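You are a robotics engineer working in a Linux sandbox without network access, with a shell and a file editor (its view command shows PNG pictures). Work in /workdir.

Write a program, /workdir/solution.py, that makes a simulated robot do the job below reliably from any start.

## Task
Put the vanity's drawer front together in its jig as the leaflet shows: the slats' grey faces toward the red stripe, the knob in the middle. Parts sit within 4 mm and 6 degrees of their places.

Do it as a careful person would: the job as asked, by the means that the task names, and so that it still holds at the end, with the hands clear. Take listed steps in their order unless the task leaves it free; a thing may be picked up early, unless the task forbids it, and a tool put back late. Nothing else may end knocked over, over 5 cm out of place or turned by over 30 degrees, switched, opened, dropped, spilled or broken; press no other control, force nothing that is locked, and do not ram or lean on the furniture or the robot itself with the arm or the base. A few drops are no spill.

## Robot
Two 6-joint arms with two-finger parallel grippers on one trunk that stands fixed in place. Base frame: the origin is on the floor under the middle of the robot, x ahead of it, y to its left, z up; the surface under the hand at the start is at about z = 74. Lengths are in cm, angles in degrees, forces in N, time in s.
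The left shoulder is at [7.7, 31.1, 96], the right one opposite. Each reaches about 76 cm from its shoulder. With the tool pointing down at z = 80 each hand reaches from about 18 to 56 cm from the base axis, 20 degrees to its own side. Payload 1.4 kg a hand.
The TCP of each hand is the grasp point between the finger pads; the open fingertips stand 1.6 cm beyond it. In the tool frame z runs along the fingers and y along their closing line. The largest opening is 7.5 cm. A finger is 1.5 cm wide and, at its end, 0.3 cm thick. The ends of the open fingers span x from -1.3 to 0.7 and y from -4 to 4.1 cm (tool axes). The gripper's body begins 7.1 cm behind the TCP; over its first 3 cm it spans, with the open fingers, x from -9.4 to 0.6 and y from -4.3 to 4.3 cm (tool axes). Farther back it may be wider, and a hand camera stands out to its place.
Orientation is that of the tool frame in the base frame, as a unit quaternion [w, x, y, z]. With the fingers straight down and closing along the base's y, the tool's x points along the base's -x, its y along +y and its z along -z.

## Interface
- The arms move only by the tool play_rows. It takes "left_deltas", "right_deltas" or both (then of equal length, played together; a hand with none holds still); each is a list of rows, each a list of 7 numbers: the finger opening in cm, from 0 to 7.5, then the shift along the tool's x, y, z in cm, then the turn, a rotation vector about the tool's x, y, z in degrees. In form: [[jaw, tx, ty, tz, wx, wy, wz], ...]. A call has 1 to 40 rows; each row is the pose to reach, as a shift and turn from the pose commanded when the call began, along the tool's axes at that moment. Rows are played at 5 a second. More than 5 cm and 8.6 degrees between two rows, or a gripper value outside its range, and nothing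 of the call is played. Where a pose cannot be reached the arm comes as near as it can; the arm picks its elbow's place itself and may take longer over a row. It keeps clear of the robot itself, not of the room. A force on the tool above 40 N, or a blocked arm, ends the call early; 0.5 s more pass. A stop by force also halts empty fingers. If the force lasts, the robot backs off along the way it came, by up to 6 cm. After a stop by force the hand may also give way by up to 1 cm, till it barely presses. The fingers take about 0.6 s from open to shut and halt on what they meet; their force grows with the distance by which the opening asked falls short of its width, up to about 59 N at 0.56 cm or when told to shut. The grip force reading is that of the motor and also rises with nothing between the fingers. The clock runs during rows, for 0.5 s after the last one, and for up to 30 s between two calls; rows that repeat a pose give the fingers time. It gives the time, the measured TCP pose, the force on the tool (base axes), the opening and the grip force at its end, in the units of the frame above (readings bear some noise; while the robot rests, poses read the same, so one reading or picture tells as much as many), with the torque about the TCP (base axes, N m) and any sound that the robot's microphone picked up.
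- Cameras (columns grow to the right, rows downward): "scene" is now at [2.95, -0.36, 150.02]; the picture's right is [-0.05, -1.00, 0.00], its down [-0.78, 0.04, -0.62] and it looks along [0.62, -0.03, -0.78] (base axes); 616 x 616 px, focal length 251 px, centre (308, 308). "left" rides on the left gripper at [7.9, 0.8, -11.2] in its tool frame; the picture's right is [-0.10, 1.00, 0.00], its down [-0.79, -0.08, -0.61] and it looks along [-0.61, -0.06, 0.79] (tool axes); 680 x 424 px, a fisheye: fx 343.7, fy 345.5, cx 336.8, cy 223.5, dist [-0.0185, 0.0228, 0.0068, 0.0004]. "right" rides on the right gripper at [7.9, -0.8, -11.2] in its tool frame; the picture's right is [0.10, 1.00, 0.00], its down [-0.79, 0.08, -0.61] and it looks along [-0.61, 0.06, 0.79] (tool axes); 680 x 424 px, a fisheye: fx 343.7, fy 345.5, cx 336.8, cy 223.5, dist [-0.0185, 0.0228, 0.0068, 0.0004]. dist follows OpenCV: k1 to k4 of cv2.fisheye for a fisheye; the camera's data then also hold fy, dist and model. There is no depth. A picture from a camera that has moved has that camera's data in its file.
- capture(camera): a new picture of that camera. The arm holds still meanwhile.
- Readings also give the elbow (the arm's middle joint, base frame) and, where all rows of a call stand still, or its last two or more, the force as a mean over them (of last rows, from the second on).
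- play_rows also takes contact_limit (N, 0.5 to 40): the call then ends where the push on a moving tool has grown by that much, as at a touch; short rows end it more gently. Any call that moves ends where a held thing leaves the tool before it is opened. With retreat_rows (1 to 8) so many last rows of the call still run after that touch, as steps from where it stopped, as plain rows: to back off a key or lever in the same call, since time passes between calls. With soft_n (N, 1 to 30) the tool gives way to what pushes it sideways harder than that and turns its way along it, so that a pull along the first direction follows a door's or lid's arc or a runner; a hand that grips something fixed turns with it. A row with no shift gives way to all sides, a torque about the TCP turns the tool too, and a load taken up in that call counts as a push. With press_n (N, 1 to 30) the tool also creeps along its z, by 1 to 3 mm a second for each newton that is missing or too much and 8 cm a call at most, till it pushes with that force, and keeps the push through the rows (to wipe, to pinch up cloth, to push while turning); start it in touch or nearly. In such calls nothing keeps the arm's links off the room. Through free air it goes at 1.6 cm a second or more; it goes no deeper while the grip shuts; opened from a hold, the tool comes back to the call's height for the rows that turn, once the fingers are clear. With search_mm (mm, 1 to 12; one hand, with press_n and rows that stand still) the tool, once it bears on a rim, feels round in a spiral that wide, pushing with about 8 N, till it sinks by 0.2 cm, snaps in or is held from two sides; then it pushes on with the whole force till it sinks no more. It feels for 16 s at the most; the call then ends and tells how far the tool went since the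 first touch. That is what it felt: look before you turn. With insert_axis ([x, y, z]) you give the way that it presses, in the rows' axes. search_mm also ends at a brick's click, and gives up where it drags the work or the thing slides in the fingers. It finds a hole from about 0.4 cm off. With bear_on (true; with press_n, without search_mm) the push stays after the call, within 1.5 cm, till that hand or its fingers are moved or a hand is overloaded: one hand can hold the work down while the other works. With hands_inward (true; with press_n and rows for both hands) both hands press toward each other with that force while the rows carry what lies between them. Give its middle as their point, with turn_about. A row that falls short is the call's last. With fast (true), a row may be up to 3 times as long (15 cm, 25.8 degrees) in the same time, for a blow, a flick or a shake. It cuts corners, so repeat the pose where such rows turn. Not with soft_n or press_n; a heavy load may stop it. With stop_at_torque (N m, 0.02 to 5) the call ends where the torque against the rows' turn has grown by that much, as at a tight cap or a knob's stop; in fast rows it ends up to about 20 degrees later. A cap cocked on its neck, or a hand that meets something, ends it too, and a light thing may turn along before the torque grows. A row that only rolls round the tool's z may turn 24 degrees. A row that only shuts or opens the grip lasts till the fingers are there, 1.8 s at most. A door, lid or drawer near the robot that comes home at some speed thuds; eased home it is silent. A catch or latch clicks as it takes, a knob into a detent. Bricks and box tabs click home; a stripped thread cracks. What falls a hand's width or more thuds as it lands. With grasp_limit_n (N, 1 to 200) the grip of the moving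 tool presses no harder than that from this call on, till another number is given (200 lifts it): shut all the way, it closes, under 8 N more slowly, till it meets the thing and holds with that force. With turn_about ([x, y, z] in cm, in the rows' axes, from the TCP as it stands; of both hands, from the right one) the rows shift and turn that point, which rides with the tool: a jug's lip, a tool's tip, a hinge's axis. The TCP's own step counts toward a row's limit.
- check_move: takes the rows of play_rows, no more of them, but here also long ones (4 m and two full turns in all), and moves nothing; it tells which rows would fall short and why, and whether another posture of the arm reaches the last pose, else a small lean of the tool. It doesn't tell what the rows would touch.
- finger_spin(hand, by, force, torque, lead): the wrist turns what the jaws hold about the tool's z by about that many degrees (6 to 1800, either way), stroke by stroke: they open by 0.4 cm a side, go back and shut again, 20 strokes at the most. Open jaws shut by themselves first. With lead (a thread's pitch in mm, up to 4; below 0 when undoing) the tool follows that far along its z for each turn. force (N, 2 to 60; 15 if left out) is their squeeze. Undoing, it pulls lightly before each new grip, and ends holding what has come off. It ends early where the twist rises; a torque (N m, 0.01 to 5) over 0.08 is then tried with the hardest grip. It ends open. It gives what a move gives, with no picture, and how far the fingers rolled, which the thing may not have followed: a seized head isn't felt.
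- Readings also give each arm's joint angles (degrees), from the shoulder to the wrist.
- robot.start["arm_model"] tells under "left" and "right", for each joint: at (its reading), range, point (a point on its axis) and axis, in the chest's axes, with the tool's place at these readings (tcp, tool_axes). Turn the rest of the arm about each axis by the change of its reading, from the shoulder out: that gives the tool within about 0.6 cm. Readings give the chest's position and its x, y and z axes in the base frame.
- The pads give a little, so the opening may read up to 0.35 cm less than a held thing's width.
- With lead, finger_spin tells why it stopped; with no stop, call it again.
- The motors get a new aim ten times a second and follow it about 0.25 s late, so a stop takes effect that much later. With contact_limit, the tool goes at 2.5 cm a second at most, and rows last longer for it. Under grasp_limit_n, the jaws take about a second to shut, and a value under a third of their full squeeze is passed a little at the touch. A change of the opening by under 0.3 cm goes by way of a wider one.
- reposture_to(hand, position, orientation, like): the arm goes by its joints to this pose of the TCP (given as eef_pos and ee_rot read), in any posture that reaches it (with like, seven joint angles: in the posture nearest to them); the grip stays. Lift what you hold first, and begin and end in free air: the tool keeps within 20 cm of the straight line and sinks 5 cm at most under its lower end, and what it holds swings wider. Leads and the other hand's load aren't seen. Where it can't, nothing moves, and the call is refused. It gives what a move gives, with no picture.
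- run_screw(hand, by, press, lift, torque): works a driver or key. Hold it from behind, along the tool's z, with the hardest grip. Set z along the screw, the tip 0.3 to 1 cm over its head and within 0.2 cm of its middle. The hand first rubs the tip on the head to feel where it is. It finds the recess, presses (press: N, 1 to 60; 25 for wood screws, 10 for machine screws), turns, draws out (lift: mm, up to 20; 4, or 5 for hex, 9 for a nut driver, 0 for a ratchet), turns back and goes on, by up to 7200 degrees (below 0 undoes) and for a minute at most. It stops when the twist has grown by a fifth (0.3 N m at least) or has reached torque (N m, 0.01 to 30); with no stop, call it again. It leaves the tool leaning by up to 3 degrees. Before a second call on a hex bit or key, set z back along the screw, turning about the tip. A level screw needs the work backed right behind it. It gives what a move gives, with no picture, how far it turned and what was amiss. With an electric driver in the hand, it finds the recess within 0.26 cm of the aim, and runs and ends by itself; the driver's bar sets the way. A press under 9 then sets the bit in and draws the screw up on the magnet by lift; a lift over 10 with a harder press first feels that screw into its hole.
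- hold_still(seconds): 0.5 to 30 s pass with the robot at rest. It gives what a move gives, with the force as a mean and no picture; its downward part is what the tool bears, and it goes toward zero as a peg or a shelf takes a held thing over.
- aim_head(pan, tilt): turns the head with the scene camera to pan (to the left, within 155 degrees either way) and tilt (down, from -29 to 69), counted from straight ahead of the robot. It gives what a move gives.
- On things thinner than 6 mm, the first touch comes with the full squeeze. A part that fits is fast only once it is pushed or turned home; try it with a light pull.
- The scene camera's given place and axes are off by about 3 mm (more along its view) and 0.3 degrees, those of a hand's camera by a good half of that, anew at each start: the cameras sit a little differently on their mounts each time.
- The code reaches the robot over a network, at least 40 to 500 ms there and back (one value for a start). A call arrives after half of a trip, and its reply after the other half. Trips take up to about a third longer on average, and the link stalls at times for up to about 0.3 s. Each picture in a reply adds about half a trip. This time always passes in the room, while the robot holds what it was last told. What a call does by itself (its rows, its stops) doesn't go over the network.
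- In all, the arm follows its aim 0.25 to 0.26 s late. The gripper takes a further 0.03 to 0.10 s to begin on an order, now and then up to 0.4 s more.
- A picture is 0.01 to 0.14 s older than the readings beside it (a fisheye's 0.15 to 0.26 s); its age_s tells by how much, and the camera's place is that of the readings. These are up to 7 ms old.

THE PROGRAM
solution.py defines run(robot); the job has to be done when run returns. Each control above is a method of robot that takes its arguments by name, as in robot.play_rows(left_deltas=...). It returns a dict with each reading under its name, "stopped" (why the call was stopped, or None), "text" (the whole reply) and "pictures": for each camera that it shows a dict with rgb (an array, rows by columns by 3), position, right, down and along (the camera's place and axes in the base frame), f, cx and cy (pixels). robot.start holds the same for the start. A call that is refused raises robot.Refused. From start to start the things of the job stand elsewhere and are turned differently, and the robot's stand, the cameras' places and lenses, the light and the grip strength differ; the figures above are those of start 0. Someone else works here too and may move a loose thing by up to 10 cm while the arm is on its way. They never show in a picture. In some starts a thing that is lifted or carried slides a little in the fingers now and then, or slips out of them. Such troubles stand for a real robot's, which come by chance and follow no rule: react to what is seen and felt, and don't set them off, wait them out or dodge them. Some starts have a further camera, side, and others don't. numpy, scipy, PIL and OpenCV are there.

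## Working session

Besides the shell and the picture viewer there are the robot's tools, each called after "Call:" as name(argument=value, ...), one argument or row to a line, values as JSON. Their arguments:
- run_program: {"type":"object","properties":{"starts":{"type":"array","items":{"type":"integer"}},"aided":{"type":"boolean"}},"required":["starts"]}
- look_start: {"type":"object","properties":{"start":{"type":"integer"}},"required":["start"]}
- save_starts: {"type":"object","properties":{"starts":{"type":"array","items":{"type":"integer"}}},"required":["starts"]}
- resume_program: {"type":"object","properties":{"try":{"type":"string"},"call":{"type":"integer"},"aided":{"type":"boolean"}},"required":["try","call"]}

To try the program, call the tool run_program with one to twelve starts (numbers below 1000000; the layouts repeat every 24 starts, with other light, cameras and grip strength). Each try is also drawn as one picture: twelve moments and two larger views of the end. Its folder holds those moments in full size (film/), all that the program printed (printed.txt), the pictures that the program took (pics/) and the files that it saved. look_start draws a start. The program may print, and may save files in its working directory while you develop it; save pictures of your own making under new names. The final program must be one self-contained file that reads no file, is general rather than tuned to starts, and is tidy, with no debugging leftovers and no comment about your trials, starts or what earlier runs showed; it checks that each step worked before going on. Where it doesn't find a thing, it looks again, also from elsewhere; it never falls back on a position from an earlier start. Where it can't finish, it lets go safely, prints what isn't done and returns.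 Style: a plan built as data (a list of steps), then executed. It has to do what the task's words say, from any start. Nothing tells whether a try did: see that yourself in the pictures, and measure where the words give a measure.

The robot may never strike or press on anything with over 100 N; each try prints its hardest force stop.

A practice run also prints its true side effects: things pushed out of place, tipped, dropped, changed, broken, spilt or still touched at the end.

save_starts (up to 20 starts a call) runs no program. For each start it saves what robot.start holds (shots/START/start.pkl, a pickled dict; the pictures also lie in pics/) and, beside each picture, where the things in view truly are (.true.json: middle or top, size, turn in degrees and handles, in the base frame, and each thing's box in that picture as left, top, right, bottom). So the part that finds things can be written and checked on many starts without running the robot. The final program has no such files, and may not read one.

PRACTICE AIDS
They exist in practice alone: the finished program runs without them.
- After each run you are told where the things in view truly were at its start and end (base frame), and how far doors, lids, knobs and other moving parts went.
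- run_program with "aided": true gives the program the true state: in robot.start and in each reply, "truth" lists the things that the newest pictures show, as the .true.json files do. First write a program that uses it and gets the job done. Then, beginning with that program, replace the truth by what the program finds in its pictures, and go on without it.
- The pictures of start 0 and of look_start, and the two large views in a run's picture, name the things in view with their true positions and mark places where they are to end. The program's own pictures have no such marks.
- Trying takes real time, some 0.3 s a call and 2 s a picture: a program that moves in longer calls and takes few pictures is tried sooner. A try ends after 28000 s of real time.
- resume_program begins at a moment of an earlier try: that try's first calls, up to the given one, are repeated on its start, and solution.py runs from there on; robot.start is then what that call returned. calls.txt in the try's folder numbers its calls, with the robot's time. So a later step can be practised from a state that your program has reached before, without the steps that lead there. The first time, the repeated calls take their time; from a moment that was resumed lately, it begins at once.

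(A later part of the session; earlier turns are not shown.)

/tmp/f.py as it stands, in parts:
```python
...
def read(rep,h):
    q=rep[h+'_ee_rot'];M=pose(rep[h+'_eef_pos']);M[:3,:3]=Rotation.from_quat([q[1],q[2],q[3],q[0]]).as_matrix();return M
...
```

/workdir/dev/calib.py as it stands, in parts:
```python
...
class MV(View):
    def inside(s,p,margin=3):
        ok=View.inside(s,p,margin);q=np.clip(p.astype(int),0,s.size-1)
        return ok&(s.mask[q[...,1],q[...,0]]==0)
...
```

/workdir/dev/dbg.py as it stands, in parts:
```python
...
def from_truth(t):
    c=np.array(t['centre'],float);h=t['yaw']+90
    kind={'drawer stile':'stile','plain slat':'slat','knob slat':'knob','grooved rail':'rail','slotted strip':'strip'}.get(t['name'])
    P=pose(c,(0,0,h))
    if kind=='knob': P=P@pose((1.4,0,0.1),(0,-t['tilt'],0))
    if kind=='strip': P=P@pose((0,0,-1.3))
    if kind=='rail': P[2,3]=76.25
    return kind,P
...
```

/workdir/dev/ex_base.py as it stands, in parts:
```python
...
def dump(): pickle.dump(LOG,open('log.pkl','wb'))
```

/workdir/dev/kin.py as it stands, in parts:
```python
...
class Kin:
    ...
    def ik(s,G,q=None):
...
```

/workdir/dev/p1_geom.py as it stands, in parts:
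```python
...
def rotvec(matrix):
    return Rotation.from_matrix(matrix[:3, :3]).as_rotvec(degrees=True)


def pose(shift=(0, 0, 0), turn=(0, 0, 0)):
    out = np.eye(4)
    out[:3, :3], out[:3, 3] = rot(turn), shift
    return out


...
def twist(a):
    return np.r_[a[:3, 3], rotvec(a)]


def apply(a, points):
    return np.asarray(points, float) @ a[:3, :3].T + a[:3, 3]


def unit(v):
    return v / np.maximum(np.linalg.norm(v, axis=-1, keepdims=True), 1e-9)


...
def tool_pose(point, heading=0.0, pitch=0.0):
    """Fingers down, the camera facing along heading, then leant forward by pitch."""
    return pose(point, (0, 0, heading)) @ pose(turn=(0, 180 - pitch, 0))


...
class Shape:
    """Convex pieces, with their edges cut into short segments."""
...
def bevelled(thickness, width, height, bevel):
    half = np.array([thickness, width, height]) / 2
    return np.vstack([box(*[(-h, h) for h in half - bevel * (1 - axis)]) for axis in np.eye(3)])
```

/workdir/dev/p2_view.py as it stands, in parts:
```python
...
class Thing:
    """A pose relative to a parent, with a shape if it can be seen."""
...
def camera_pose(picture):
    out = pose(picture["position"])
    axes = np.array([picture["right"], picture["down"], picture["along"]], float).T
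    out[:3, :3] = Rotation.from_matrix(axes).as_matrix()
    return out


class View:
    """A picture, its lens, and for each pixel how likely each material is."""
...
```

View /workdir/v/b.png

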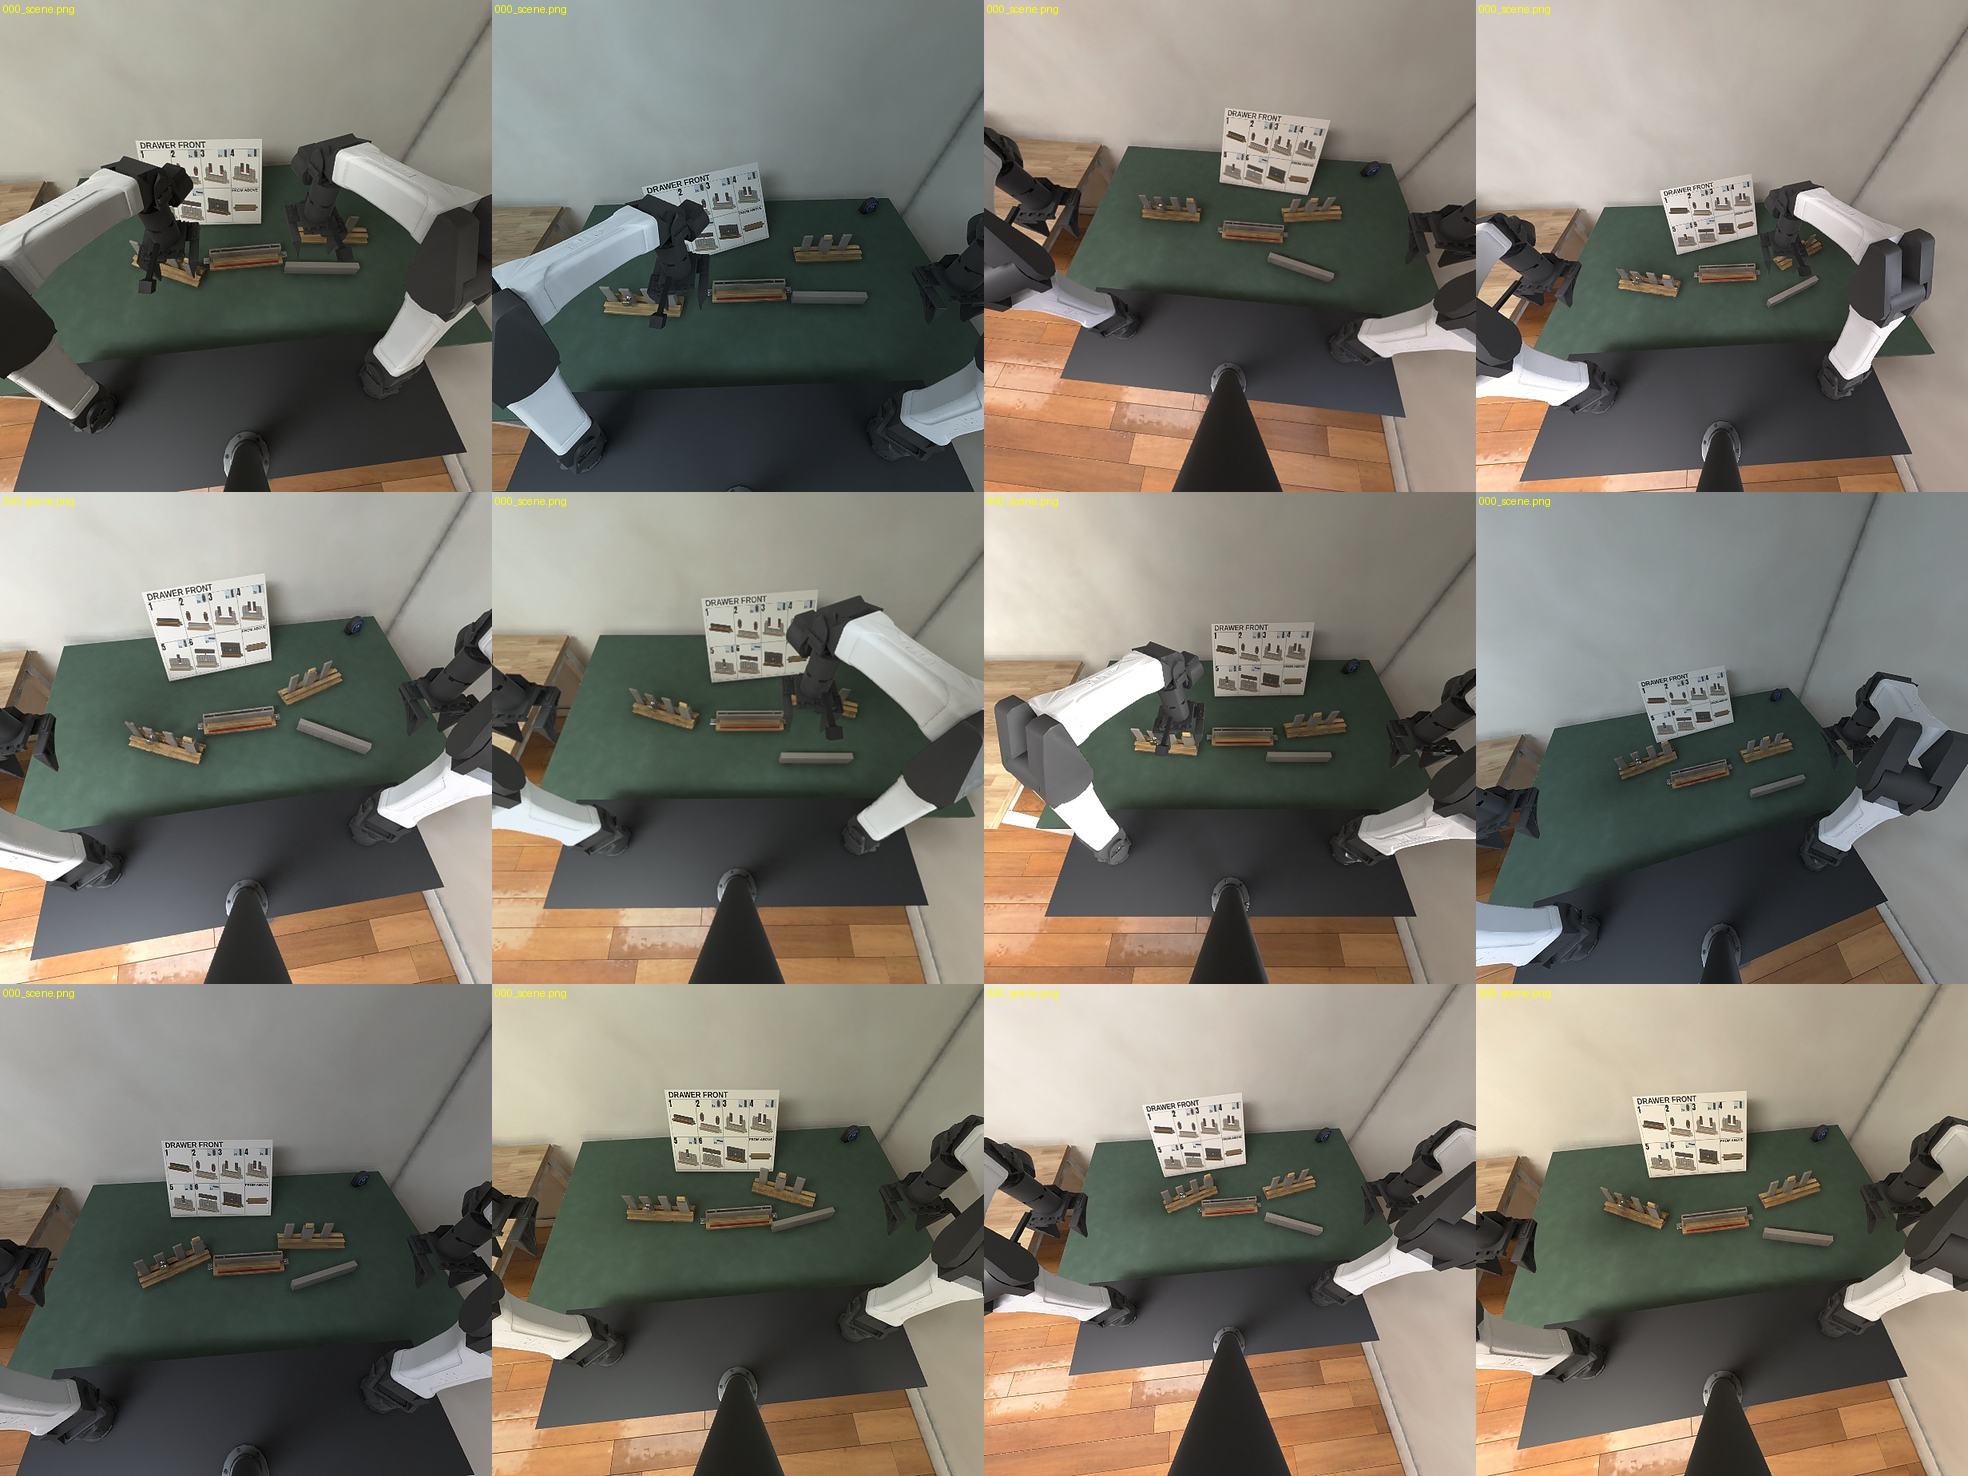

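```bash
cd /workdir; cat > dev/p1b_shapes.py <<'EOF'


HEIGHT, SLAT_WIDTH, RAIL_HEIGHT = 9.8, 3.2, 4.5
STRIP_FLOOR, RAIL_TOP, GROOVE_FLOOR = 1.2, 5.93, 4.03


def jig_pieces():
    """The jig with the bottom rail in it: base, stripe, groove floor, cleats, walls, ends, webs and tabs."""
    base, top = 1.43, RAIL_TOP
    pieces = [(box((-4, 4.05), (-12.5, 12.5), (0, base)), WOOD),
              (box((-3.78, -2.93), (-11, 11), (base, base + 0.02)), RED),
              (box((-0.42, 0.42), (-11.46, 11.46), (base, GROOVE_FLOOR)), DARK)]
    for s in (-1, 1):
        pieces += [(box((s * 1.04, s * 2.87), (-11, 11), (base, 3.19)), WOOD),
                   (box((s * 0.42, s * 1.02), (-11.9, 11.9), (base, top)), lambda n, s=s: DARK if n[0] * s < -0.9 else GREY),
                   (box((-0.42, 0.42), (s * 11.46, s * 11.9), (base, top)), lambda n, s=s: DARK if n[1] * s < -0.9 else GREY),
                   (box((-0.42, 0.42), (s * 8.12, s * 8.57), (base, top)), lambda n: GREY if n[2] > 0.5 else DARK),
                   (box((-1.2, 1.2), (s * 12.5, s * 15), (0, 0.3)), METAL)]
    return pieces


def finger_pieces(side):
    """A finger with some margin, from its inner face outward; it only serves to tell what is hidden."""
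    sections = [(1.6, -0.7, 0.9, 0.35), (-1.75, -3.9, 1.05, 0.8), (-3.5, -5.7, 1.1, 1.5), (-7.3, -5.7, 1.2, 2.7)]
    rings = [box((near, far), (-0.08 * side, thick * side), (z,)) for z, near, far, thick in sections]
    return [(np.vstack(pair), HAND) for pair in zip(rings, rings[1:])]


BOARD = (bevelled(0.8, SLAT_WIDTH, HEIGHT, 0.16), lambda n: WOOD if n[0] > 0.9 else GREY)
SHAPES = {
    "jig": Shape(jig_pieces()),
    "strip": Shape([(box((-3.5, 3.5), (-12.5, 12.5), (0, STRIP_FLOOR)), WOOD)]
                   + [(box((s * 0.45, s * 2.0), (-12.5, 12.5), (STRIP_FLOOR, 2.6)), WOOD) for s in (-1, 1)]),
    "slat": Shape([BOARD]),
    "knob slat": Shape([BOARD, (box((-2.2, -0.4), (-0.75, 0.75), (-0.75, 0.75)), METAL),
                        (box((-3.2, -2.2), (-1.3, 1.3), (-1.3, 1.3)), METAL)]),
    "stile": Shape([(box((-1, 1), (-1.9, 1.9), (-3, 3)), GREY), (bevelled(0.84, 2.86, HEIGHT, 0.16), WOOD)]),
    "top rail": Shape([(box((-1, 1), (-11.9, 11.9), (-RAIL_HEIGHT / 2, RAIL_HEIGHT / 2)), GREY)]),
}
FINGERS = {side: Shape(finger_pieces(side)) for side in (-1, 1)}
PALM = Shape([(box((-9.4, 1.2), (-6, 6), (-10.5, -6.6)), HAND)])
EOF
cat > dev/p3_find.py <<'EOF'


# ---------------------------------------------------------------- finding things


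def marks(*rows):
    """Points that should show a material: each row is (material, weight, xs, ys, zs)."""
    groups = [(box(xs, ys, zs), paint, weight) for paint, weight, xs, ys, zs in rows]
    return (np.vstack([g[0] for g in groups]), np.concatenate([[g[1]] * len(g[0]) for g in groups]),
            np.concatenate([[g[2] / len(g[0])] * len(g[0]) for g in groups]) / sum(g[2] for g in groups))


ALONG = np.linspace(-1, 1, 9)
MARKS = {
    "jig": marks((RED, 3, [-3.35], 10 * ALONG, [1.45]), (GREY, 1, [-1], 11 * ALONG, [4.8]),
                 (WOOD, 1, [-2], 10 * ALONG, [3.2]), (TABLE, 1, [-6], 11 * ALONG, [0])),
    "strip": marks((WOOD, 3, [-2.9], 11.7 * ALONG, [1.2]), (WOOD, 3, [-1.3], 11.7 * ALONG, [2.6]),
                   (TABLE, 2, [-5], 11 * ALONG, [0]), (TABLE, 1, [-2.5], [-14.2, 14.2], [0.6])),
    "top rail": marks((GREY, 3, [0.2], 11 * ALONG, [2.25]), (GREY, 3, [-1], 11 * ALONG, [0]),
                      (TABLE, 2, [-2.4], 11 * ALONG, [-2.25]), (TABLE, 2, [2.4], 11 * ALONG, [2.25]),
                      (TABLE, 1, [0], [-14, 14], [1])),
}
REST_HEIGHT = {"jig": 0, "strip": 0, "top rail": RAIL_HEIGHT / 2}
ON_TABLE = np.array([1, 1, 0, 0, 0, 4.0])


def likeness(view, template, places):
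    """How well each of these poses (n x 4 x 4) puts the marks on their materials, from 0 to 1."""
    points, paints, weights = template
    pixels = view.pixels(np.einsum("nij,kj->nki", places[:, :3, :3], points) + places[:, None, :3, 3])
    column, row = np.moveaxis(np.clip(pixels.round().astype(int), 0, view.size - 1), -1, 0)
    odds = np.where(view.inside(pixels, 0), view.odds[row, column, paints], 0.2)
    return np.exp(np.log(0.1 + 0.9 * odds) @ weights)


def spread_over(centre, xs, ys, headings):
    turns = np.array([pose(turn=(0, 0, h)) for h in headings])
    places = np.repeat(turns[None], len(xs) * len(ys), 0)
    places[..., :3, 3] = box(xs, ys, [0])[:, None]
    return centre @ places.reshape(-1, 4, 4)


def search_table(view, kind, count=1, avoid=()):
    """The best places for this kind of thing anywhere on the table, with their likeness."""
    level, template = pose((0, 0, TABLE_Z + REST_HEIGHT[kind])), MARKS[kind]
    cells = box(np.arange(18, 74, 0.7), np.arange(-62, 62, 1.5), [TABLE_Z + REST_HEIGHT[kind]])
    key = (template[0][4:5], template[1][4:5], np.ones(1))
    places = np.array([pose(turn=(0, 0, h)) for h in range(-85, 90, 5)])
    seeds = np.repeat(np.eye(4)[None], len(cells), 0)
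    seeds[:, :3, 3] = cells
    places = np.concatenate([seeds[likeness(view, key, seeds @ turn) > 0.3] @ turn for turn in places])
    score, found, taken = likeness(view, template, places), [], list(avoid)
    for _ in range(count):
        for other in taken:
            score[(np.abs(apply(inv(other), places[:, :3, 3])[:, :2]) < (5, 16)).all(1)] = 0
        if not score.any():
            break
        near = spread_over(places[score.argmax()], 0.7 * ALONG, 1.6 * ALONG, 4 * ALONG)
        fine = likeness(view, template, near)
        found.append((near[fine.argmax()], fine.max()))
        taken.append(found[-1][0])
    return found
EOF
cat > dev/load.py <<'EOF'
import glob,pickle,json,time,sys
for f in sorted(glob.glob('/workdir/dev/p[0-9]*.py')): exec(compile(open(f).read(),f,'exec'))
exec(open('/workdir/dev/dbg.py').read().replace("'knob'","'knob slat'").replace("'rail'","'top rail'"))
EOF
ls dev/p[0-9]*.py
cat > dev/t_find.py <<'EOF'
exec(open('dev/load.py').read())
out={}
for i in range(24):
    s=pickle.load(open(f'shots/{i}/start.pkl','rb'));t0=time.time()
    v=View(s['pictures']['scene'])
    tr=[from_truth(t) for t in json.load(open(f'shots/{i}/pics/000_scene.true.json'))['things']]
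    j=search_table(v,'jig',2)
    st=search_table(v,'strip',3,[j[0][0]])
    r=search_table(v,'top rail',2,[j[0][0]])
    th=[Thing(SHAPES[k],p,name=k) for k,p in [('jig',j[0][0]),('strip',st[0][0]),('strip',st[1][0]),('top rail',r[0][0])]]
    sup={}
    for t in th: sup[t]=fit([v],th,{t:ON_TABLE},[t],radii=(5,3))[t]
    line=f"{i} {time.time()-t0:.1f}s jig {twist(th[0].local)[[0,1,5]]} sc {[round(float(x[1]),2) for x in j+st+r]} sup {np.array(list(sup.values()))} "
    for t in th[1:]:
        c=[twist(inv(P)@t.local)[[0,1,5]] for k,P in tr if k==t.name]
        if c: line+=str(min(c,key=lambda e:np.abs(e[:2]).sum()).round(1))
    print(line)
    out[i]=dict(jig=th[0].local,truth=tr,model=s['arm_model'])
pickle.dump(out,open('dev/layouts.pkl','wb'))
EOF
python3 dev/t_find.py
```

```text
dev/p1_geom.py
dev/p1b_shapes.py
dev/p2_view.py
dev/p3_find.py
0 2.2s jig [47.93 -5.27 -0.02] sc [0.98, 0.29, 0.96, 0.86, 0.4, 0.99, 0.6] sup [0.98 0.67 0.77 0.95] [-0.1 -0.2  0.3][ 0.  -0.3 -0.2][-0.2 -0.4 -0.6]
1 2.4s jig [48.36 -5.31 -0.1 ] sc [0.97, 0.24, 0.63, 0.49, 0.44, 0.98, 0.59] sup [0.98 0.51 0.36 0.96] [ 0.3  0.3 -0.3][ 0.6 -3.1 -0. ][ 0.3 -0.5  0. ]
2 3.1s jig [47.85 -5.18  0.25] sc [0.99, 0.28, 0.97, 0.8, 0.44, 0.99, 0.59] sup [0.99 0.76 0.64 0.96] [ 25.6 -64.2   5.6][-0.2 -0.4  0.2][-0.  -0.2  0.6]
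3 1.8s jig [48.21 -4.48 -0.2 ] sc [0.98, 0.24, 0.97, 0.96, 0.46, 0.99, 0.59] sup [0.98 0.74 0.71 0.96] [  4.5 -60.4   7.9][ 0.4  0.5 -0.9][ 0.1  0.6 -0.4]
4 2.5s jig [48.27 -4.65  0.14] sc [0.99, 0.21, 0.95, 0.43, 0.35, 0.96, 0.59] sup [0.92 0.71 0.36 0.96] [0.  0.5 0.5][-0.3 -3.2  8.7][ 0.4 -0.1 -0.5]
5 2.3s jig [48.19 -5.36 -0.1 ] sc [0.99, 0.28, 0.97, 0.94, 0.45, 0.99, 0.61] sup [0.98 0.79 0.75 0.97] [ 0.  -0.5 -0.1][ 0.3 -0.  -0.2][ 0.3 -0.4 -0.3]
6 2.4s jig [48.05 -4.62  0.07] sc [0.98, 0.28, 0.96, 0.38, 0.36, 0.99, 0.59] sup [0.98 0.71 0.09 0.96] [0.  0.3 0.4][-3.4 -8.1 76.1][0.1 0.6 0.1]
7 3.6s jig [47.83 -5.16 -0.09] sc [0.99, 0.24, 0.97, 0.57, 0.38, 0.99, 0.6] sup [0.98 0.76 0.51 0.96] [-0.2 -0.2 -0.2][-0.2 -0.4 -0.6][-0.3 -0.2 -0.4]
8 2.0s jig [48.86 -5.11 -0.08] sc [0.98, 0.28, 0.97, 0.97, 0.39, 0.99, 0.56] sup [0.98 0.78 0.72 0.96] [ 0.7 -0.3 -0.3][11.8 54.6  7.7][ 0.7 -0.1 -0.1]
9 2.0s jig [47.36 -4.85 -0.  ] sc [0.99, 0.32, 0.96, 0.97, 0.4, 0.99, 0.59] sup [0.99 0.79 0.8  0.96] [-0.4  0.2  0.1][-0.9  0.3  1.1][-0.5  0.4  0.1]
10 1.9s jig [48.49 -4.93 -0.1 ] sc [0.99, 0.26, 0.97, 0.96, 0.4, 0.99, 0.59] sup [0.98 0.79 0.79 0.96] [ 0.5  0.1 -0.1][ 0.5  0.2 -0.7][ 0.4 -0.2 -0. ]
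11 2.1s jig [48.15 -4.78 -0.3 ] sc [0.98, 0.23, 0.97, 0.88, 0.42, 0.99, 0.59] sup [0.96 0.79 0.7  0.96] [ 0.1 -0.1 -0.4][ 8.9 46.9  9.1][-0.2  0.  -0.7]
12 1.8s jig [47.75 -4.75  0.31] sc [0.99, 0.27, 0.97, 0.95, 0.42, 0.99, 0.59] sup [0.98 0.78 0.73 0.96] [0.  0.5 0.4][-0.5  0.1  0.5][-0.2  0.3  0.7]
13 2.0s jig [47.69 -4.76 -0.18] sc [0.99, 0.97, 0.95, 0.37, 0.99, 0.59] sup [0.98 0.75 0.68 0.97] [-0.6  0.2 -0.6][-0.3  0.3 -0.1][-0.5  0.  -0.4]
14 2.0s jig [47.88 -4.46 -0.14] sc [0.98, 0.26, 0.97, 0.96, 0.4, 0.99, 0.61] sup [0.9  0.78 0.77 0.96] [-0.6  0.5  0. ][-0.2  0.3 -0.9][ 0.   0.6 -0.4]
15 2.3s jig [48.09 -4.72 -0.09] sc [0.98, 0.28, 0.97, 0.95, 0.39, 0.99, 0.59] sup [0.98 0.8  0.72 0.95] [-0.3  0.5 -0.4][ 0.1  0.3 -0.3][-0.1  0.5 -0.1]
16 1.7s jig [47.96 -5.41 -0.04] sc [0.99, 0.31, 0.97, 0.91, 0.37, 0.99, 0.59] sup [0.99 0.8  0.77 0.96] [-0.2 -0.6 -1.5][ -9.5 -55.8  -2.9][ 0.1 -0.3  0.4]
17 2.1s jig [47.76 -5.01 -0.4 ] sc [0.99, 0.22, 0.97, 0.77, 0.45, 0.99, 0.61] sup [0.99 0.79 0.6  0.97] [-0.4 -0.1 -1. ][-0.1  0.1 -0.9][-0.4 -0.2 -0.3]
18 1.6s jig [47.65 -5.85  0.06] sc [0.99, 0.35, 0.97, 0.98, 0.42, 0.94, 0.59] sup [0.99 0.79 0.8  0.96] [-0.3 -0.9 -0.3][-0.6 -0.8 -0.4][-0.6 -0.7 -0.2]
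19 1.6s jig [47.69 -4.46  0.23] sc [0.99, 0.25, 0.97, 0.97, 0.36, 0.99, 0.59] sup [0.99 0.78 0.84 0.96] [-0.3  0.6  0.6][-0.1  0.6 -0.2][-0.2  0.5 -0.3]
20 2.2s jig [48.24 -5.08 -0.07] sc [0.99, 0.29, 0.97, 0.95, 0.41, 0.99, 0.59] sup [0.98 0.75 0.73 0.94] [ 0.2 -0.  -0.7][0.2 0.1 0.3][ 0.1 -0.1  0.2]
21 3.3s jig [48.17 -4.82  0.31] sc [0.98, 0.24, 0.97, 0.83, 0.44, 0.99, 0.54] sup [0.99 0.74 0.67 0.96] [ 0.2  0.3 -0.4][ 0.3 -0.1 -0.1][0.2 0.1 0.2]
22 2.0s jig [48.18 -4.44 -0.34] sc [0.99, 0.24, 0.97, 0.97, 0.4, 0.99, 0.59] sup [0.99 0.83 0.8  0.96] [ 0.5  0.5 -1. ][-0.1  0.8 -1. ][ 0.   0.7 -0.3]
23 3.0s jig [48.23 -4.91 -0.1 ] sc [0.99, 0.32, 0.97, 0.57, 0.44, 0.99, 0.61] sup [0.98 0.76 0.43 0.91] [ -7.7 -45.7 -17.2][ 0.5  0.2 -0.7][ 0.2 -0.1  0.1]
```

```bash
cd /workdir; grep ' go ' runs/006_start0/printed.txt | cut -c1-200 | head -50; cat > dev/t_reach.py <<'EOF'
exec(open('dev/load.py').read());exec(open('dev/kin.py').read())
L=pickle.load(open('dev/layouts.pkl','rb'))
K={h:Kin(L[0]['model'][h],np.array([0,0,96.])) for h in('left','right')}
def marg(h,G):
    k=K[h];best=None
    for q0 in (k.at,[ (30 if h=='left' else -30),30,70,60,90,0]):
        q,e=k.ik(G,q0)
        if e<.05:
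            lo=k.rng[:,0].copy();lo[2]=16
            m=np.minimum(q-lo,k.rng[:,1]-q)
            if best is None or m.min()>best[0]: best=(m.min(),m.argmin(),q)
    return best or (-99,0,None)
print('jig edge')
for h in K:
  for y in(-10,0,10):
    print(h,y,[[int(marg(h,tool_pose((48,-5+y,z),0,p))[0]) for z in(86,92,98)] for p in(10,20,30,40,50)])
print('jig face')
for h,hd in(('left',-90),('right',90)):
  for y in(-8,-4,0,4,8):
    print(h,y,[[int(marg(h,tool_pose((48,-5+y,z),hd,p))[0]) for z in(86,92,98)] for p in(0,10,20,30,40,50)])
print('parts edge')
for p in(20,25,30,35,40):
    m=[min(marg('left' if P[1,3]>0 else 'right',P@tool_pose((0,0,z),0,p))[0] for z in(3.5,7,17)) for i in L for k,P in L[i]['truth'] if k in('slat','stile','knob slat')]
    print(p,np.sort(m)[:10].round())
print('knob face')
for p in(0,10,20,30,40):
    m=[min(marg('left',P@tool_pose((0,0,z),-90,p))[0] for z in(3.5,7,17)) for i in L for k,P in L[i]['truth'] if k in('knob slat',)]
    print(p,np.sort(m)[:10].round())
print('rail face')
for p in(0,10,20,30,40):
    m=[min(marg('right',P@tool_pose((0,0,z),90,p))[0] for z in(1,7,17)) for i in L for k,P in L[i]['truth'] if k in('top rail',)]
    print(p,np.sort(m)[:10].round())
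EOF
python3 dev/t_reach.py
```

```text
left go [36. 34. 98.] err [-0.16 -0.05 -0.07] [-0.2   0.08 -0.36] dq [-0.28 -0.3   0.22  0.23 -0.62 -0.23] F [-0.9, 1.3, 0.4] w 7.5 None t 2.8 2.7
right go [ 36. -38.  98.] err [-0.2  -0.04  0.01] [-0.2   0.08 -0.11] dq [-0.13 -0.48  0.17  0.36  0.11 -0.2 ] F [1.0, -1.4, 0.7] w 7.5 None t 5.7 3.4
left go [36. 34. 98.] err [-0.17 -0.05 -0.08] [-0.2   0.08 -0.36] dq [-0.28 -0.32  0.26  0.22 -0.62 -0.24] F [-0.4, 0.3, -0.3] w 7.5 None t 7.5 2.6
left go [36. 34. 98.] err [-0.15 -0.09 -0.09] [-0.31  0.08 -0.16] dq [-0.11 -0.3   0.28  0.15 -0.38  0.07] F [-0.8, 0.5, -0.3] w 5.01 None t 9.6 1.9
left go [36. 34. 98.] err [-0.18 -0.01 -0.09] [-0.3   0.23 -0.16] dq [-0.34 -0.22  0.13  0.39 -0.55 -0.09] F [-0.1, 0.1, -2.0] w 3.21 None t 11.7 1.9
left go [36. 34. 98.] err [-0.16 -0.04 -0.09] [-0.1   0.23 -0.05] dq [-0.05 -0.23  0.15  0.33 -0.11 -0.02] F [0.0, 0.1, 0.4] w 0.76 None t 13.9 1.8
left go [36. 34. 98.] err [-0.15  0.   -0.03] [-0.05 -0.03  0.1 ] dq [-0.07 -0.42  0.27  0.12 -0.01  0.06] F [0.2, 0.6, -0.8] w 0.02 None t 15.8 1.3
right go [ 36. -38.  98.] err [-0.21 -0.02 -0.02] [-0.1   0.08 -0.05] dq [-0.18 -0.47  0.23  0.33 -0.02 -0.18] F [-0.1, -0.9, 0.2] w 7.5 None t 17.7 2.0
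right go [ 36. -38.  98.] err [-0.23 -0.02 -0.04] [-0.1   0.33 -0.05] dq [-0.13 -0.34  0.04  0.64  0.07 -0.24] F [-0.2, 0.1, -0.7] w 3.16 None t 19.9 2.0
right go [ 36. -38.  98.] err [-0.22 -0.02 -0.03] [-0.1   0.33 -0.05] dq [-0.12 -0.32  0.01  0.65  0.08 -0.23] F [-0.9, 1.6, 0.3] w 0.01 None t 22.0 1.8
left go [32.  0. 90.] err [0.04 0.22 0.03] [-0.11 -0.69 -0.23] dq [-0.08 -0.87  1.22 -0.91  0.4  -0.31] F [-1.6, 0.3, 0.2] w 3.22 None t 25.4 3.4
right go [ 32. -14.  92.] err [-0.15 -0.02 -0.09] [-0.17 -0.04 -0.29] dq [ 0.15 -0.48  0.64 -0.57  0.28  0.55] F [-0.8, -0.7, -0.4] w 7.49 None t 29.4 4.8
right go [ 30. -14.  90.] err [-0.    0.15 -0.17] [-0.51  0.27  0.19] dq [ 0.57  0.44 -0.23 -0.11  0.56  0.31] F [0.2, 0.4, 0.7] w 7.49 None t 30.8 1.2
right go [ 30. -25.  96.] err [-0.06  0.2  -0.05] [ 0.34 -0.23  0.34] dq [ 0.29 -0.29  0.38 -0.38 -0.3  -0.05] F [-1.4, 0.1, -1.6] w 7.49 None t 35.2 4.1
left go [47.16  1.72 88.45] err [-0.14 -0.21  0.07] [-0.36 -0.07  0.04] dq [ 0.23 -0.25  0.29 -0.22 -0.14  0.34] F [-0.4, -0.3, -0.7] w 3.22 None t 37.4 2.2
left go [47.16  1.72 88.45] err [-0.14 -0.22  0.08] [-0.36 -0.07  0.04] dq [ 0.23 -0.23  0.24 -0.19 -0.13  0.35] F [-0.8, 0.9, -0.3] w 3.22 None t 38.7 1.2
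left go [46.42  2.38 89.5 ] err [ 0.03 -0.28 -0.57] [0.   0.29 0.  ] dq [ 0.19  0.93 -0.34 -0.3  -0.1   0.24] F [0.5, -0.9, -0.1] w 3.22 None t 40.0 1.2
left go [47.13  2.28 89.05] err [-0.04 -0.17  0.26] [-0.5  -0.54  0.12] dq [ 0.17 -0.63  0.61 -0.63  0.03  0.31] F [-1.5, 0.3, 0.6] w 3.22 None t 41.4 1.1
left go [47.52  2.38 88.4 ] err [-0.12 -0.03  0.2 ] [-0.16 -0.18  0.2 ] dq [ 0.12 -0.49  0.42 -0.09  0.09  0.31] F [-0.9, -0.1, 0.3] w 3.22 None t 42.7 1.4
left go [47.43  1.44 89.28] err [0.13 0.16 0.16] [-0.36 -0.4   0.04] dq [-0.26 -0.6   0.77 -0.74 -0.13 -0.2 ] F [-1.3, 0.9, 0.7] w 3.22 None t 44.0 1.4
left go [46.61  2.44 89.05] err [-0.13  0.13 -0.64] [0.56 0.76 0.12] dq [-0.03  0.76  0.01  0.2   0.03  0.09] F [1.8, -0.7, -0.1] w 3.22 None t 45.4 1.3
left go [46.75  1.91 88.44] err [-0.01  0.19  0.25] [-0.13  0.04  0.09] dq [-0.22 -0.46  0.19  0.2  -0.17 -0.08] F [-0.4, 0.6, -0.7] w 3.22 None t 46.7 1.1
left go [46.55  2.21 89.17] err [ 0.06  0.01 -0.45] [0.11 0.18 0.03] dq [-0.06  0.49  0.17 -0.45 -0.03 -0.03] F [1.4, -0.9, 0.2] w 3.22 None t 48.0 1.3
left go [47.14  1.86 89.6 ] err [-0.04 -0.02 -0.02] [ 0.14  0.04 -0.09] dq [ 0.07  0.07 -0.1   0.13  0.07 -0.04] F [-0.6, 0.1, 0.9] w 3.22 None t 51.0 2.4
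left go [47.57  2.23 89.18] err [-0.09 -0.02 -0.05] [-0.01  0.04 -0.  ] dq [ 0.07 -0.12  0.31 -0.14 -0.    0.08] F [-0.4, -0.2, 0.2] w 3.22 None t 53.8 2.3
left go [47.22  1.87 88.56] err [-0.06 -0.06 -0.11] [-0.    0.03 -0.  ] dq [ 0.09  0.03  0.19 -0.17  0.01  0.1 ] F [1.5, -0.7, 0.1] w 3.22 None t 56.6 3.3
left go [47.26  2.03 88.77] err [-0.09 -0.09 -0.19] [ 0.14  0.04 -0.09] dq [ 0.18  0.13  0.19 -0.19  0.11  0.06] F [-1.7, 2.1, -0.6] w 3.22 None t 59.4 2.5
left go [46.98  2.47 89.52] err [-0.02  0.    0.08] [-0.14 -0.07  0.09] dq [-0.01 -0.2   0.18 -0.09 -0.04  0.1 ] F [-0.3, 0.9, -0.2] w 3.22 None t 62.2 3.1
left go [46.82  2.09 88.79] err [-0.12 -0.07  0.1 ] [-0.03 -0.07  0.11] dq [ 0.17 -0.23  0.16  0.06  0.12  0.27] F [0.0, 0.6, 0.4] w 3.22 None t 65.0 2.5
left go [47.11  1.81 88.87] err [-0.14 -0.12 -0.06] [ 0.03 -0.07 -0.11] dq [ 0.23 -0.14  0.38 -0.26  0.1   0.09] F [-0.7, -1.5, 0.7] w 3.22 None t 67.8 2.8
left go [47.47  1.67 89.15] err [-0.06 -0.05  0.13] [ 0.03 -0.07 -0.11] dq [ 0.11 -0.13 -0.06  0.15  0.06 -0.03] F [0.3, 0.6, 1.4] w 3.22 None t 70.6 2.2
left go [46.5   2.4  89.34] err [-0.15  0.03 -0.09] [0.11 0.18 0.02] dq [ 0.08 -0.09  0.33  0.    0.02  0.1 ] F [-2.3, 0.5, 0.0] w 3.22 None t 73.8 3.0
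left go [46.68  2.46 88.47] err [-0.09 -0.04 -0.06] [-0.01  0.17 -0.  ] dq [ 0.06  0.03  0.05  0.08 -0.08  0.1 ] F [-1.1, 0.0, -0.8] w 3.22 None t 77.0 2.5
left go [46.8   1.58 88.94] err [-0.04 -0.05  0.01] [ 0.03  0.18 -0.11] dq [ 0.04  0.14 -0.3   0.3  -0.11 -0.04] F [-1.8, 0.2, -0.3] w 3.22 None t 80.2 3.2
left go [47.35  1.68 88.46] err [-0.03 -0.06 -0.07] [ 0.   -0.18 -0.  ] dq [ 0.12 -0.08  0.34 -0.37  0.14  0.08] F [-0.8, 0.7, -1.2] w 3.22 None t 83.4 2.8
left go [46.89  1.64 88.51] err [-0.1   0.03 -0.29] [ 0.13  0.17 -0.09] dq [ 0.04  0.08  0.48 -0.35 -0.02 -0.05] F [-1.3, 0.3, 0.2] w 3.22 None t 86.6 3.0
left go [47.1   1.76 89.21] err [-0.09 -0.04 -0.19] [ 0.14 -0.07 -0.09] dq [ 0.15 -0.04  0.49 -0.42  0.16  0.01] F [-0.6, 0.5, 0.5] w 3.22 None t 89.8 2.1
left go [46.64  2.53 88.84] err [-0.12  0.16 -0.35] [ 0.25  0.4  -0.06] dq [-0.09  0.12  0.5  -0.18 -0.09 -0.13] F [0.9, 0.0, 0.0] w 3.22 None t 93.0 2.7
left go [46.53  2.16 89.51] err [-0.06  0.11 -0.09] [0.2  0.04 0.16] dq [-0.01 -0.08  0.32 -0.06  0.18  0.09] F [0.1, 0.0, 0.5] w 3.22 None t 96.2 2.2
left go [46.93  2.55 89.  ] err [-0.01  0.03  0.05] [0.22 0.04 0.05] dq [ 0.03  0.1  -0.29  0.36  0.17  0.02] F [0.1, 0.3, 0.3] w 3.22 None t 99.2 3.0
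left go [46.91  2.14 89.59] err [-0.01  0.02 -0.08] [ 0.   -0.07  0.  ] dq [ 0.01 -0.08  0.33 -0.31  0.04 -0.01] F [-0.2, 0.2, 0.7] w 3.22 None t 102.4 2.6
left go [47.54  1.95 89.31] err [-0.02 -0.08  0.17] [-0.22 -0.18 -0.05] dq [ 0.06 -0.26  0.1  -0.11 -0.06  0.04] F [-1.6, 0.7, -0.4] w 3.22 None t 105.5 2.3
left go [47.    2.04 89.34] err [-0.09 -0.05 -0.06] [-0.15  0.03  0.09] dq [ 0.06 -0.13  0.36 -0.24 -0.07  0.19] F [0.1, -0.6, -0.7] w 3.22 None t 108.6 2.6
left go [46.9   2.28 89.25] err [-0.05 -0.   -0.05] [-0.    0.17 -0.  ] dq [-0.    0.06 -0.02  0.1  -0.1   0.03] F [-0.8, 0.6, 0.1] w 3.22 None t 111.8 2.2
left go [47.52  1.54 89.27] err [ 0.   -0.12  0.22] [-0.09 -0.4  -0.14] dq [ 0.17 -0.28  0.08 -0.18  0.17 -0.03] F [-2.4, 0.7, 0.4] w 3.22 None t 114.9 2.1
left go [47.51  2.56 88.42] err [-0.1  -0.03 -0.1 ] [ 0.03  0.18 -0.11] dq [ 0.07  0.02  0.14 -0.01 -0.09 -0.01] F [-0.6, 0.3, -0.3] w 3.22 None t 118.0 2.6
left go [47.44  2.58 89.55] err [-0.01 -0.05  0.01] [-0.14 -0.07  0.09] dq [ 0.03 -0.07  0.11 -0.14 -0.02  0.14] F [-0.6, 0.4, 0.1] w 3.22 None t 121.2 2.5
left go [46.58  2.57 89.47] err [-0.1  -0.05 -0.01] [-0.    0.18  0.  ] dq [ 0.08  0.03 -0.06  0.21 -0.07  0.12] F [-0.4, 1.1, 0.8] w 3.22 None t 124.3 2.4
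left go [47.39  1.98 88.68] err [-0.06  0.    0.11] [-0.11 -0.07 -0.02] dq [ 0.02 -0.29  0.26 -0.08 -0.05  0.01] F [0.3, 0.0, -0.5] w 3.22 None t 127.3 2.7
left go [47.36  2.51 88.72] err [-0.05 -0.02 -0.16] [0.1  0.17 0.02] dq [ 0.05  0.19 -0.    0.03  0.01  0.07] F [0.9, -1.2, 0.3] w 3.22 None t 130.3 2.6
jig edge
left -10 [[-99, -99, -99], [-99, -99, -99], [-99, -99, -99], [-99, -99, -99], [25, -1, -99]]
left 0 [[-99, -99, -99], [5, -99, -99], [39, 23, -99], [55, 44, 29], [53, 53, 49]]
left 10 [[21, 4, -99], [39, 26, 9], [55, 43, 29], [65, 59, 46], [59, 59, 59]]
right -10 [[32, 19, 3], [48, 36, 22], [64, 51, 38], [61, 67, 54], [50, 57, 66]]
right 0 [[21, 4, -99], [39, 26, 9], [55, 43, 29], [65, 59, 46], [59, 59, 59]]
right 10 [[-99, -99, -99], [4, -99, -99], [39, 23, -99], [55, 44, 29], [53, 53, 49]]
jig face
left -8 [[-99, -99, -99], [-99, -99, -99], [-99, -99, -99], [-99, -99, -99], [15, -99, -99], [40, 28, -99]]
left -4 [[-99, -99, -99], [-99, -99, -99], [-99, -99, -99], [1, -99, -99], [35, 20, -99], [48, 42, 25]]
left 0 [[-99, -99, -99], [-99, -99, -99], [-99, -99, -99], [31, 8, -99], [46, 34, 10], [46, 46, 36]]
left 4 [[-99, -99, -99], [-99, -99, -99], [22, -99, -99], [35, 22, -99], [47, 35, 20], [44, 44, 35]]
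left 8 [[-99, -99, -99], [14, -99, -99], [27, 12, -99], [37, 24, 7], [47, 35, 21], [42, 42, 33]]
right -8 [[18, 5, -99], [25, 12, -99], [31, 19, 3], [36, 24, 10], [41, 29, 15], [38, 33, 20]]
right -4 [[13, -99, -99], [22, 9, -99], [30, 17, 0], [37, 25, 10], [44, 32, 19], [40, 39, 26]]
right 0 [[3, -99, -99], [18, 0, -99], [28, 15, -99], [38, 25, 9], [46, 34, 20], [41, 41, 31]]
right 4 [[-99, -99, -99], [8, -99, -99], [25, 8, -99], [36, 23, 3], [47, 35, 21], [43, 43, 34]]
right 8 [[-99, -99, -99], [-99, -99, -99], [16, -99, -99], [34, 19, -99], [47, 35, 18], [45, 45, 36]]
parts edge
20 [-99. -99. -99. -99. -99. -99. -99. -99. -99. -99.]
25 [-99. -99. -99. -99. -99. -99. -99. -99. -99. -99.]
30 [-99. -99. -99. -99. -99. -99. -99. -99. -99. -99.]
35 [-99. -99. -99. -99. -99. -99. -99.  -2.   7.  15.]
40 [-99. -99. -99.  19.  23.  26.  26.  28.  29.  30.]
knob face
0 [-99. -99. -99. -99. -99. -99. -99. -99.   2.   3.]
10 [-99. -99. -99. -99. -99. -99. -99. -99. -99.   1.]
20 [-99. -99. -99. -99. -99. -99. -99. -99. -99. -99.]
30 [-99. -99. -99. -99. -99. -99. -99. -99. -99. -99.]
40 [-99. -99. -99. -99. -99. -99. -99. -99. -99. -99.]
rail face
0 [-99. -99.   7.  10.  18.  18.  18.  20.  21.  21.]
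10 [-99. -99.   2.   4.  16.  16.  18.  19.  19.  20.]
20 [-99. -99. -99. -99.  10.  12.  13.  13.  17.  18.]
30 [-99. -99. -99. -99.   4.   5.   7.   7.  13.  15.]
40 [-99. -99. -99. -99. -99. -99. -99.   1.   6.  10.]
```

```bash
cd /workdir; cat > dev/p4_arm.py <<'EOF'


# ---------------------------------------------------------------- arms


class Trouble(Exception):
    """A step did not go as it should; the text says what was seen or felt."""


class Chain:
    """The six joints of an arm."""

    USED = [0, 1, 3, 4, 5, 6]

    def __init__(self, model, chest):
        self.zero, limits = np.array(model["at"])[self.USED], np.array(model["range"])[self.USED]
        self.low, self.high = limits[:, 0] + (6, 6, 24, 6, 6, 6), limits[:, 1] - 6
        self.points = apply(chest, np.array(model["point"])[self.USED])
        self.axes = unit(np.array(model["axis"])[self.USED] @ chest[:3, :3].T)
        self.home = chest @ pose(model["tcp"], rotvec(np.transpose(model["tool_axes"])))

    def forward(self, joints):
        """The tool's pose, and its twist in base axes for one degree of each joint."""
        carried, points, axes = np.eye(4), [], []
        for point, axis, angle in zip(self.points, self.axes, joints - self.zero):
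            points.append(apply(carried, point))
            axes.append(carried[:3, :3] @ axis)
            turn = rot(axis * angle)
            carried = carried @ np.block([[turn, (point - turn @ point)[:, None]], [0, 0, 0, 1]])
        tool = carried @ self.home
        return tool, np.c_[np.radians(np.cross(axes, tool[:3, 3] - points)), axes].T

    def solve(self, goal, joints, slack=0.0):
        """Joint angles near the given ones that put the tool at the goal, or None."""
        scale = np.array([1, 1, 1, 0.35, 0.35, 0.35])
        for _ in range(40):
            tool, slopes = self.forward(joints)
            error = np.r_[goal[:3, 3] - tool[:3, 3], rotvec(goal[:3, :3] @ tool[:3, :3].T)] * scale
            if np.linalg.norm(error) < 0.003:
                return joints
            slopes = slopes * scale[:, None]
            step = np.linalg.solve(slopes.T @ slopes + 2e-4 * np.eye(6), slopes.T @ error)
            joints = np.clip(joints + step * min(1, 20 / np.abs(step).max()), self.low - slack, self.high + slack)
        return None


class Arm:
    """Moves a hand to true poses, allowing for the offsets of its joint readings and for their sag and friction."""

    FADING = np.array([1, -0.88, 0.76, -0.64, 0.52, -0.41, 0.31, -0.22, 0.14, -0.07, 0, 0])

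    def __init__(self, robot, side):
        self.robot, self.side, self.reply = robot, side, robot.start
        chest = pose(robot.start["chest position"], rotvec(np.transpose(robot.start["chest axes"])))
        self.chain = Chain(robot.start["arm_model"][side], chest)
        self.command, self.opening = self.read_pose(), self.read("width")
        self.offsets, self.sag, self.friction = np.zeros(6), np.zeros(6), np.full(6, 0.5)
        self.tool, self.held, self.travel = Thing(local=self.command), None, np.inf
        self.camera = Thing(local=inv(self.command) @ camera_pose(robot.start["pictures"][side]), parent=self.tool)
        self.update(robot.start)
        self.aim = self.joints

    def read(self, name):
        return self.reply[f"{self.side}_{name}"]

    def read_pose(self):
        return pose(self.read("eef_pos"), Rotation.from_quat(np.roll(self.read("ee_rot"), -1)).as_rotvec(degrees=True))

    def update(self, reply):
        self.reply = reply
        rough = np.array(self.read("joint angles"))[Chain.USED]
        exact = self.chain.solve(self.read_pose(), rough, slack=30)
        self.joints = (rough if exact is None else exact) + self.offsets
        before, self.tool.local = self.tool.local, self.chain.forward(self.joints)[0]
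        self.travel += np.abs(twist(inv(before) @ self.tool.local) * (1, 1, 1, 0.3, 0.3, 0.3)).sum()

    def play(self, path, **options):
        """Plays rows of true joint angles; returns why the call was stopped, if it was."""
        for first in range(0, len(path), 40):
            part = path[first:first + 40]
            poses = [self.chain.forward(joints - self.offsets + self.sag)[0] for joints in part]
            rows = [[float(self.opening), *map(float, twist(inv(self.command) @ p))] for p in poses]
            self.update(self.robot.play_rows(**{f"{self.side}_deltas": rows}, **options))
            self.command, self.aim = poses[-1], part[-1]
            if self.reply["stopped"]:
                self.aim = self.joints
                self.command = self.chain.forward(self.joints - self.offsets + self.sag)[0]
                return self.reply["stopped"]
        return None

    def route(self, goals, speed):
        """Joint rows along straight lines through the goals, or by the joints where a line is out of reach."""
        path, joints = [], self.aim
        for goal in goals:
            start, end = self.chain.forward(joints)[0], self.chain.solve(goal, joints)
            if end is None:
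                raise Trouble(f"the {self.side} arm does not reach {goal[:3, 3].round()}")
            way = twist(inv(start) @ goal)
            count = int(max(np.linalg.norm(way[:3]) / speed, np.linalg.norm(way[3:]) / (1.6 * speed))) + 1
            shares = np.arange(1, count + 1) / count
            shares = 0.6 * shares + 0.2 * (1 - np.cos(np.pi * shares))
            line = [joints]
            for share in shares:
                line.append(self.chain.solve(start @ pose(way[:3] * share, way[3:] * share), line[-1], slack=3))
                if line[-1] is None:
                    line = list(np.linspace(joints, end, 2 * count + 1))
                    break
            path, joints = path + line[1:], line[-1]
        return path

    def shake(self, amounts):
        return np.outer(amounts, (1.3 * self.friction + 0.1) * (1, 1, -1, 1, 1, 1))
EOF
cat > dev/build.py <<'EOF'
import glob,sys
parts=sorted(glob.glob('dev/p[0-9]*.py'))
extra=sys.argv[1:]
src=''.join(open(f).read() for f in parts+extra)
open('solution.py','w').write(src)
compile(src,'solution.py','exec')
print(parts+extra,len(src.splitlines()))
EOF
cat > dev/x_fric.py <<'EOF'

np.set_printoptions(precision=2,suppress=True,linewidth=200)
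def run(robot):
    import time
    for side,s in(('left',1),('right',-1)):
        a=Arm(robot,side)
        p=a.route([tool_pose((42,18*s,98),0,35)],3.2)
        a.play(p+[p[-1]]);q0=a.aim.copy()
        print(side,'lag',a.aim-a.joints)
        d=np.array([1,1,-1,1,1,1.])
        lags=[]
        for sg in(1,-1,1,-1):
            a.play([q0+sg*d*k for k in(-1,0,1,2,2.5,2.5)]);lags.append(a.aim-a.joints);print('  lag',sg,lags[-1],a.read('wrist_force'))
        up=(lags[0]+lags[2])/2;dn=(lags[1]+lags[3])/2
        a.friction=np.abs(up-dn)/2;a.sag=(up+dn)/2
        print(' friction',a.friction,'sag',a.sag)
        for k in range(3):
            q=q0+np.random.randn(6)*.5
            a.play([q]+list(q+a.shake(a.FADING)));e=a.aim-a.joints
            print('  dither',e,a.chain.forward(a.joints)[1]@e)
        for k in range(3):
            q=a.joints+np.random.randn(6)*.4
            c=q+np.sign(q-a.joints)*a.friction
            a.play([(c+a.aim)/2,c,c]);e=q-a.joints
            print('  ff',e,a.chain.forward(a.joints)[1]@e)
        p=a.route([tool_pose((30,40*s,98),0,10)],3.2);a.play(p)
EOF
python3 dev/build.py dev/x_fric.py
```

```text
['dev/p1_geom.py', 'dev/p1b_shapes.py', 'dev/p2_view.py', 'dev/p3_find.py', 'dev/p4_arm.py', 'dev/x_fric.py'] 582
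```

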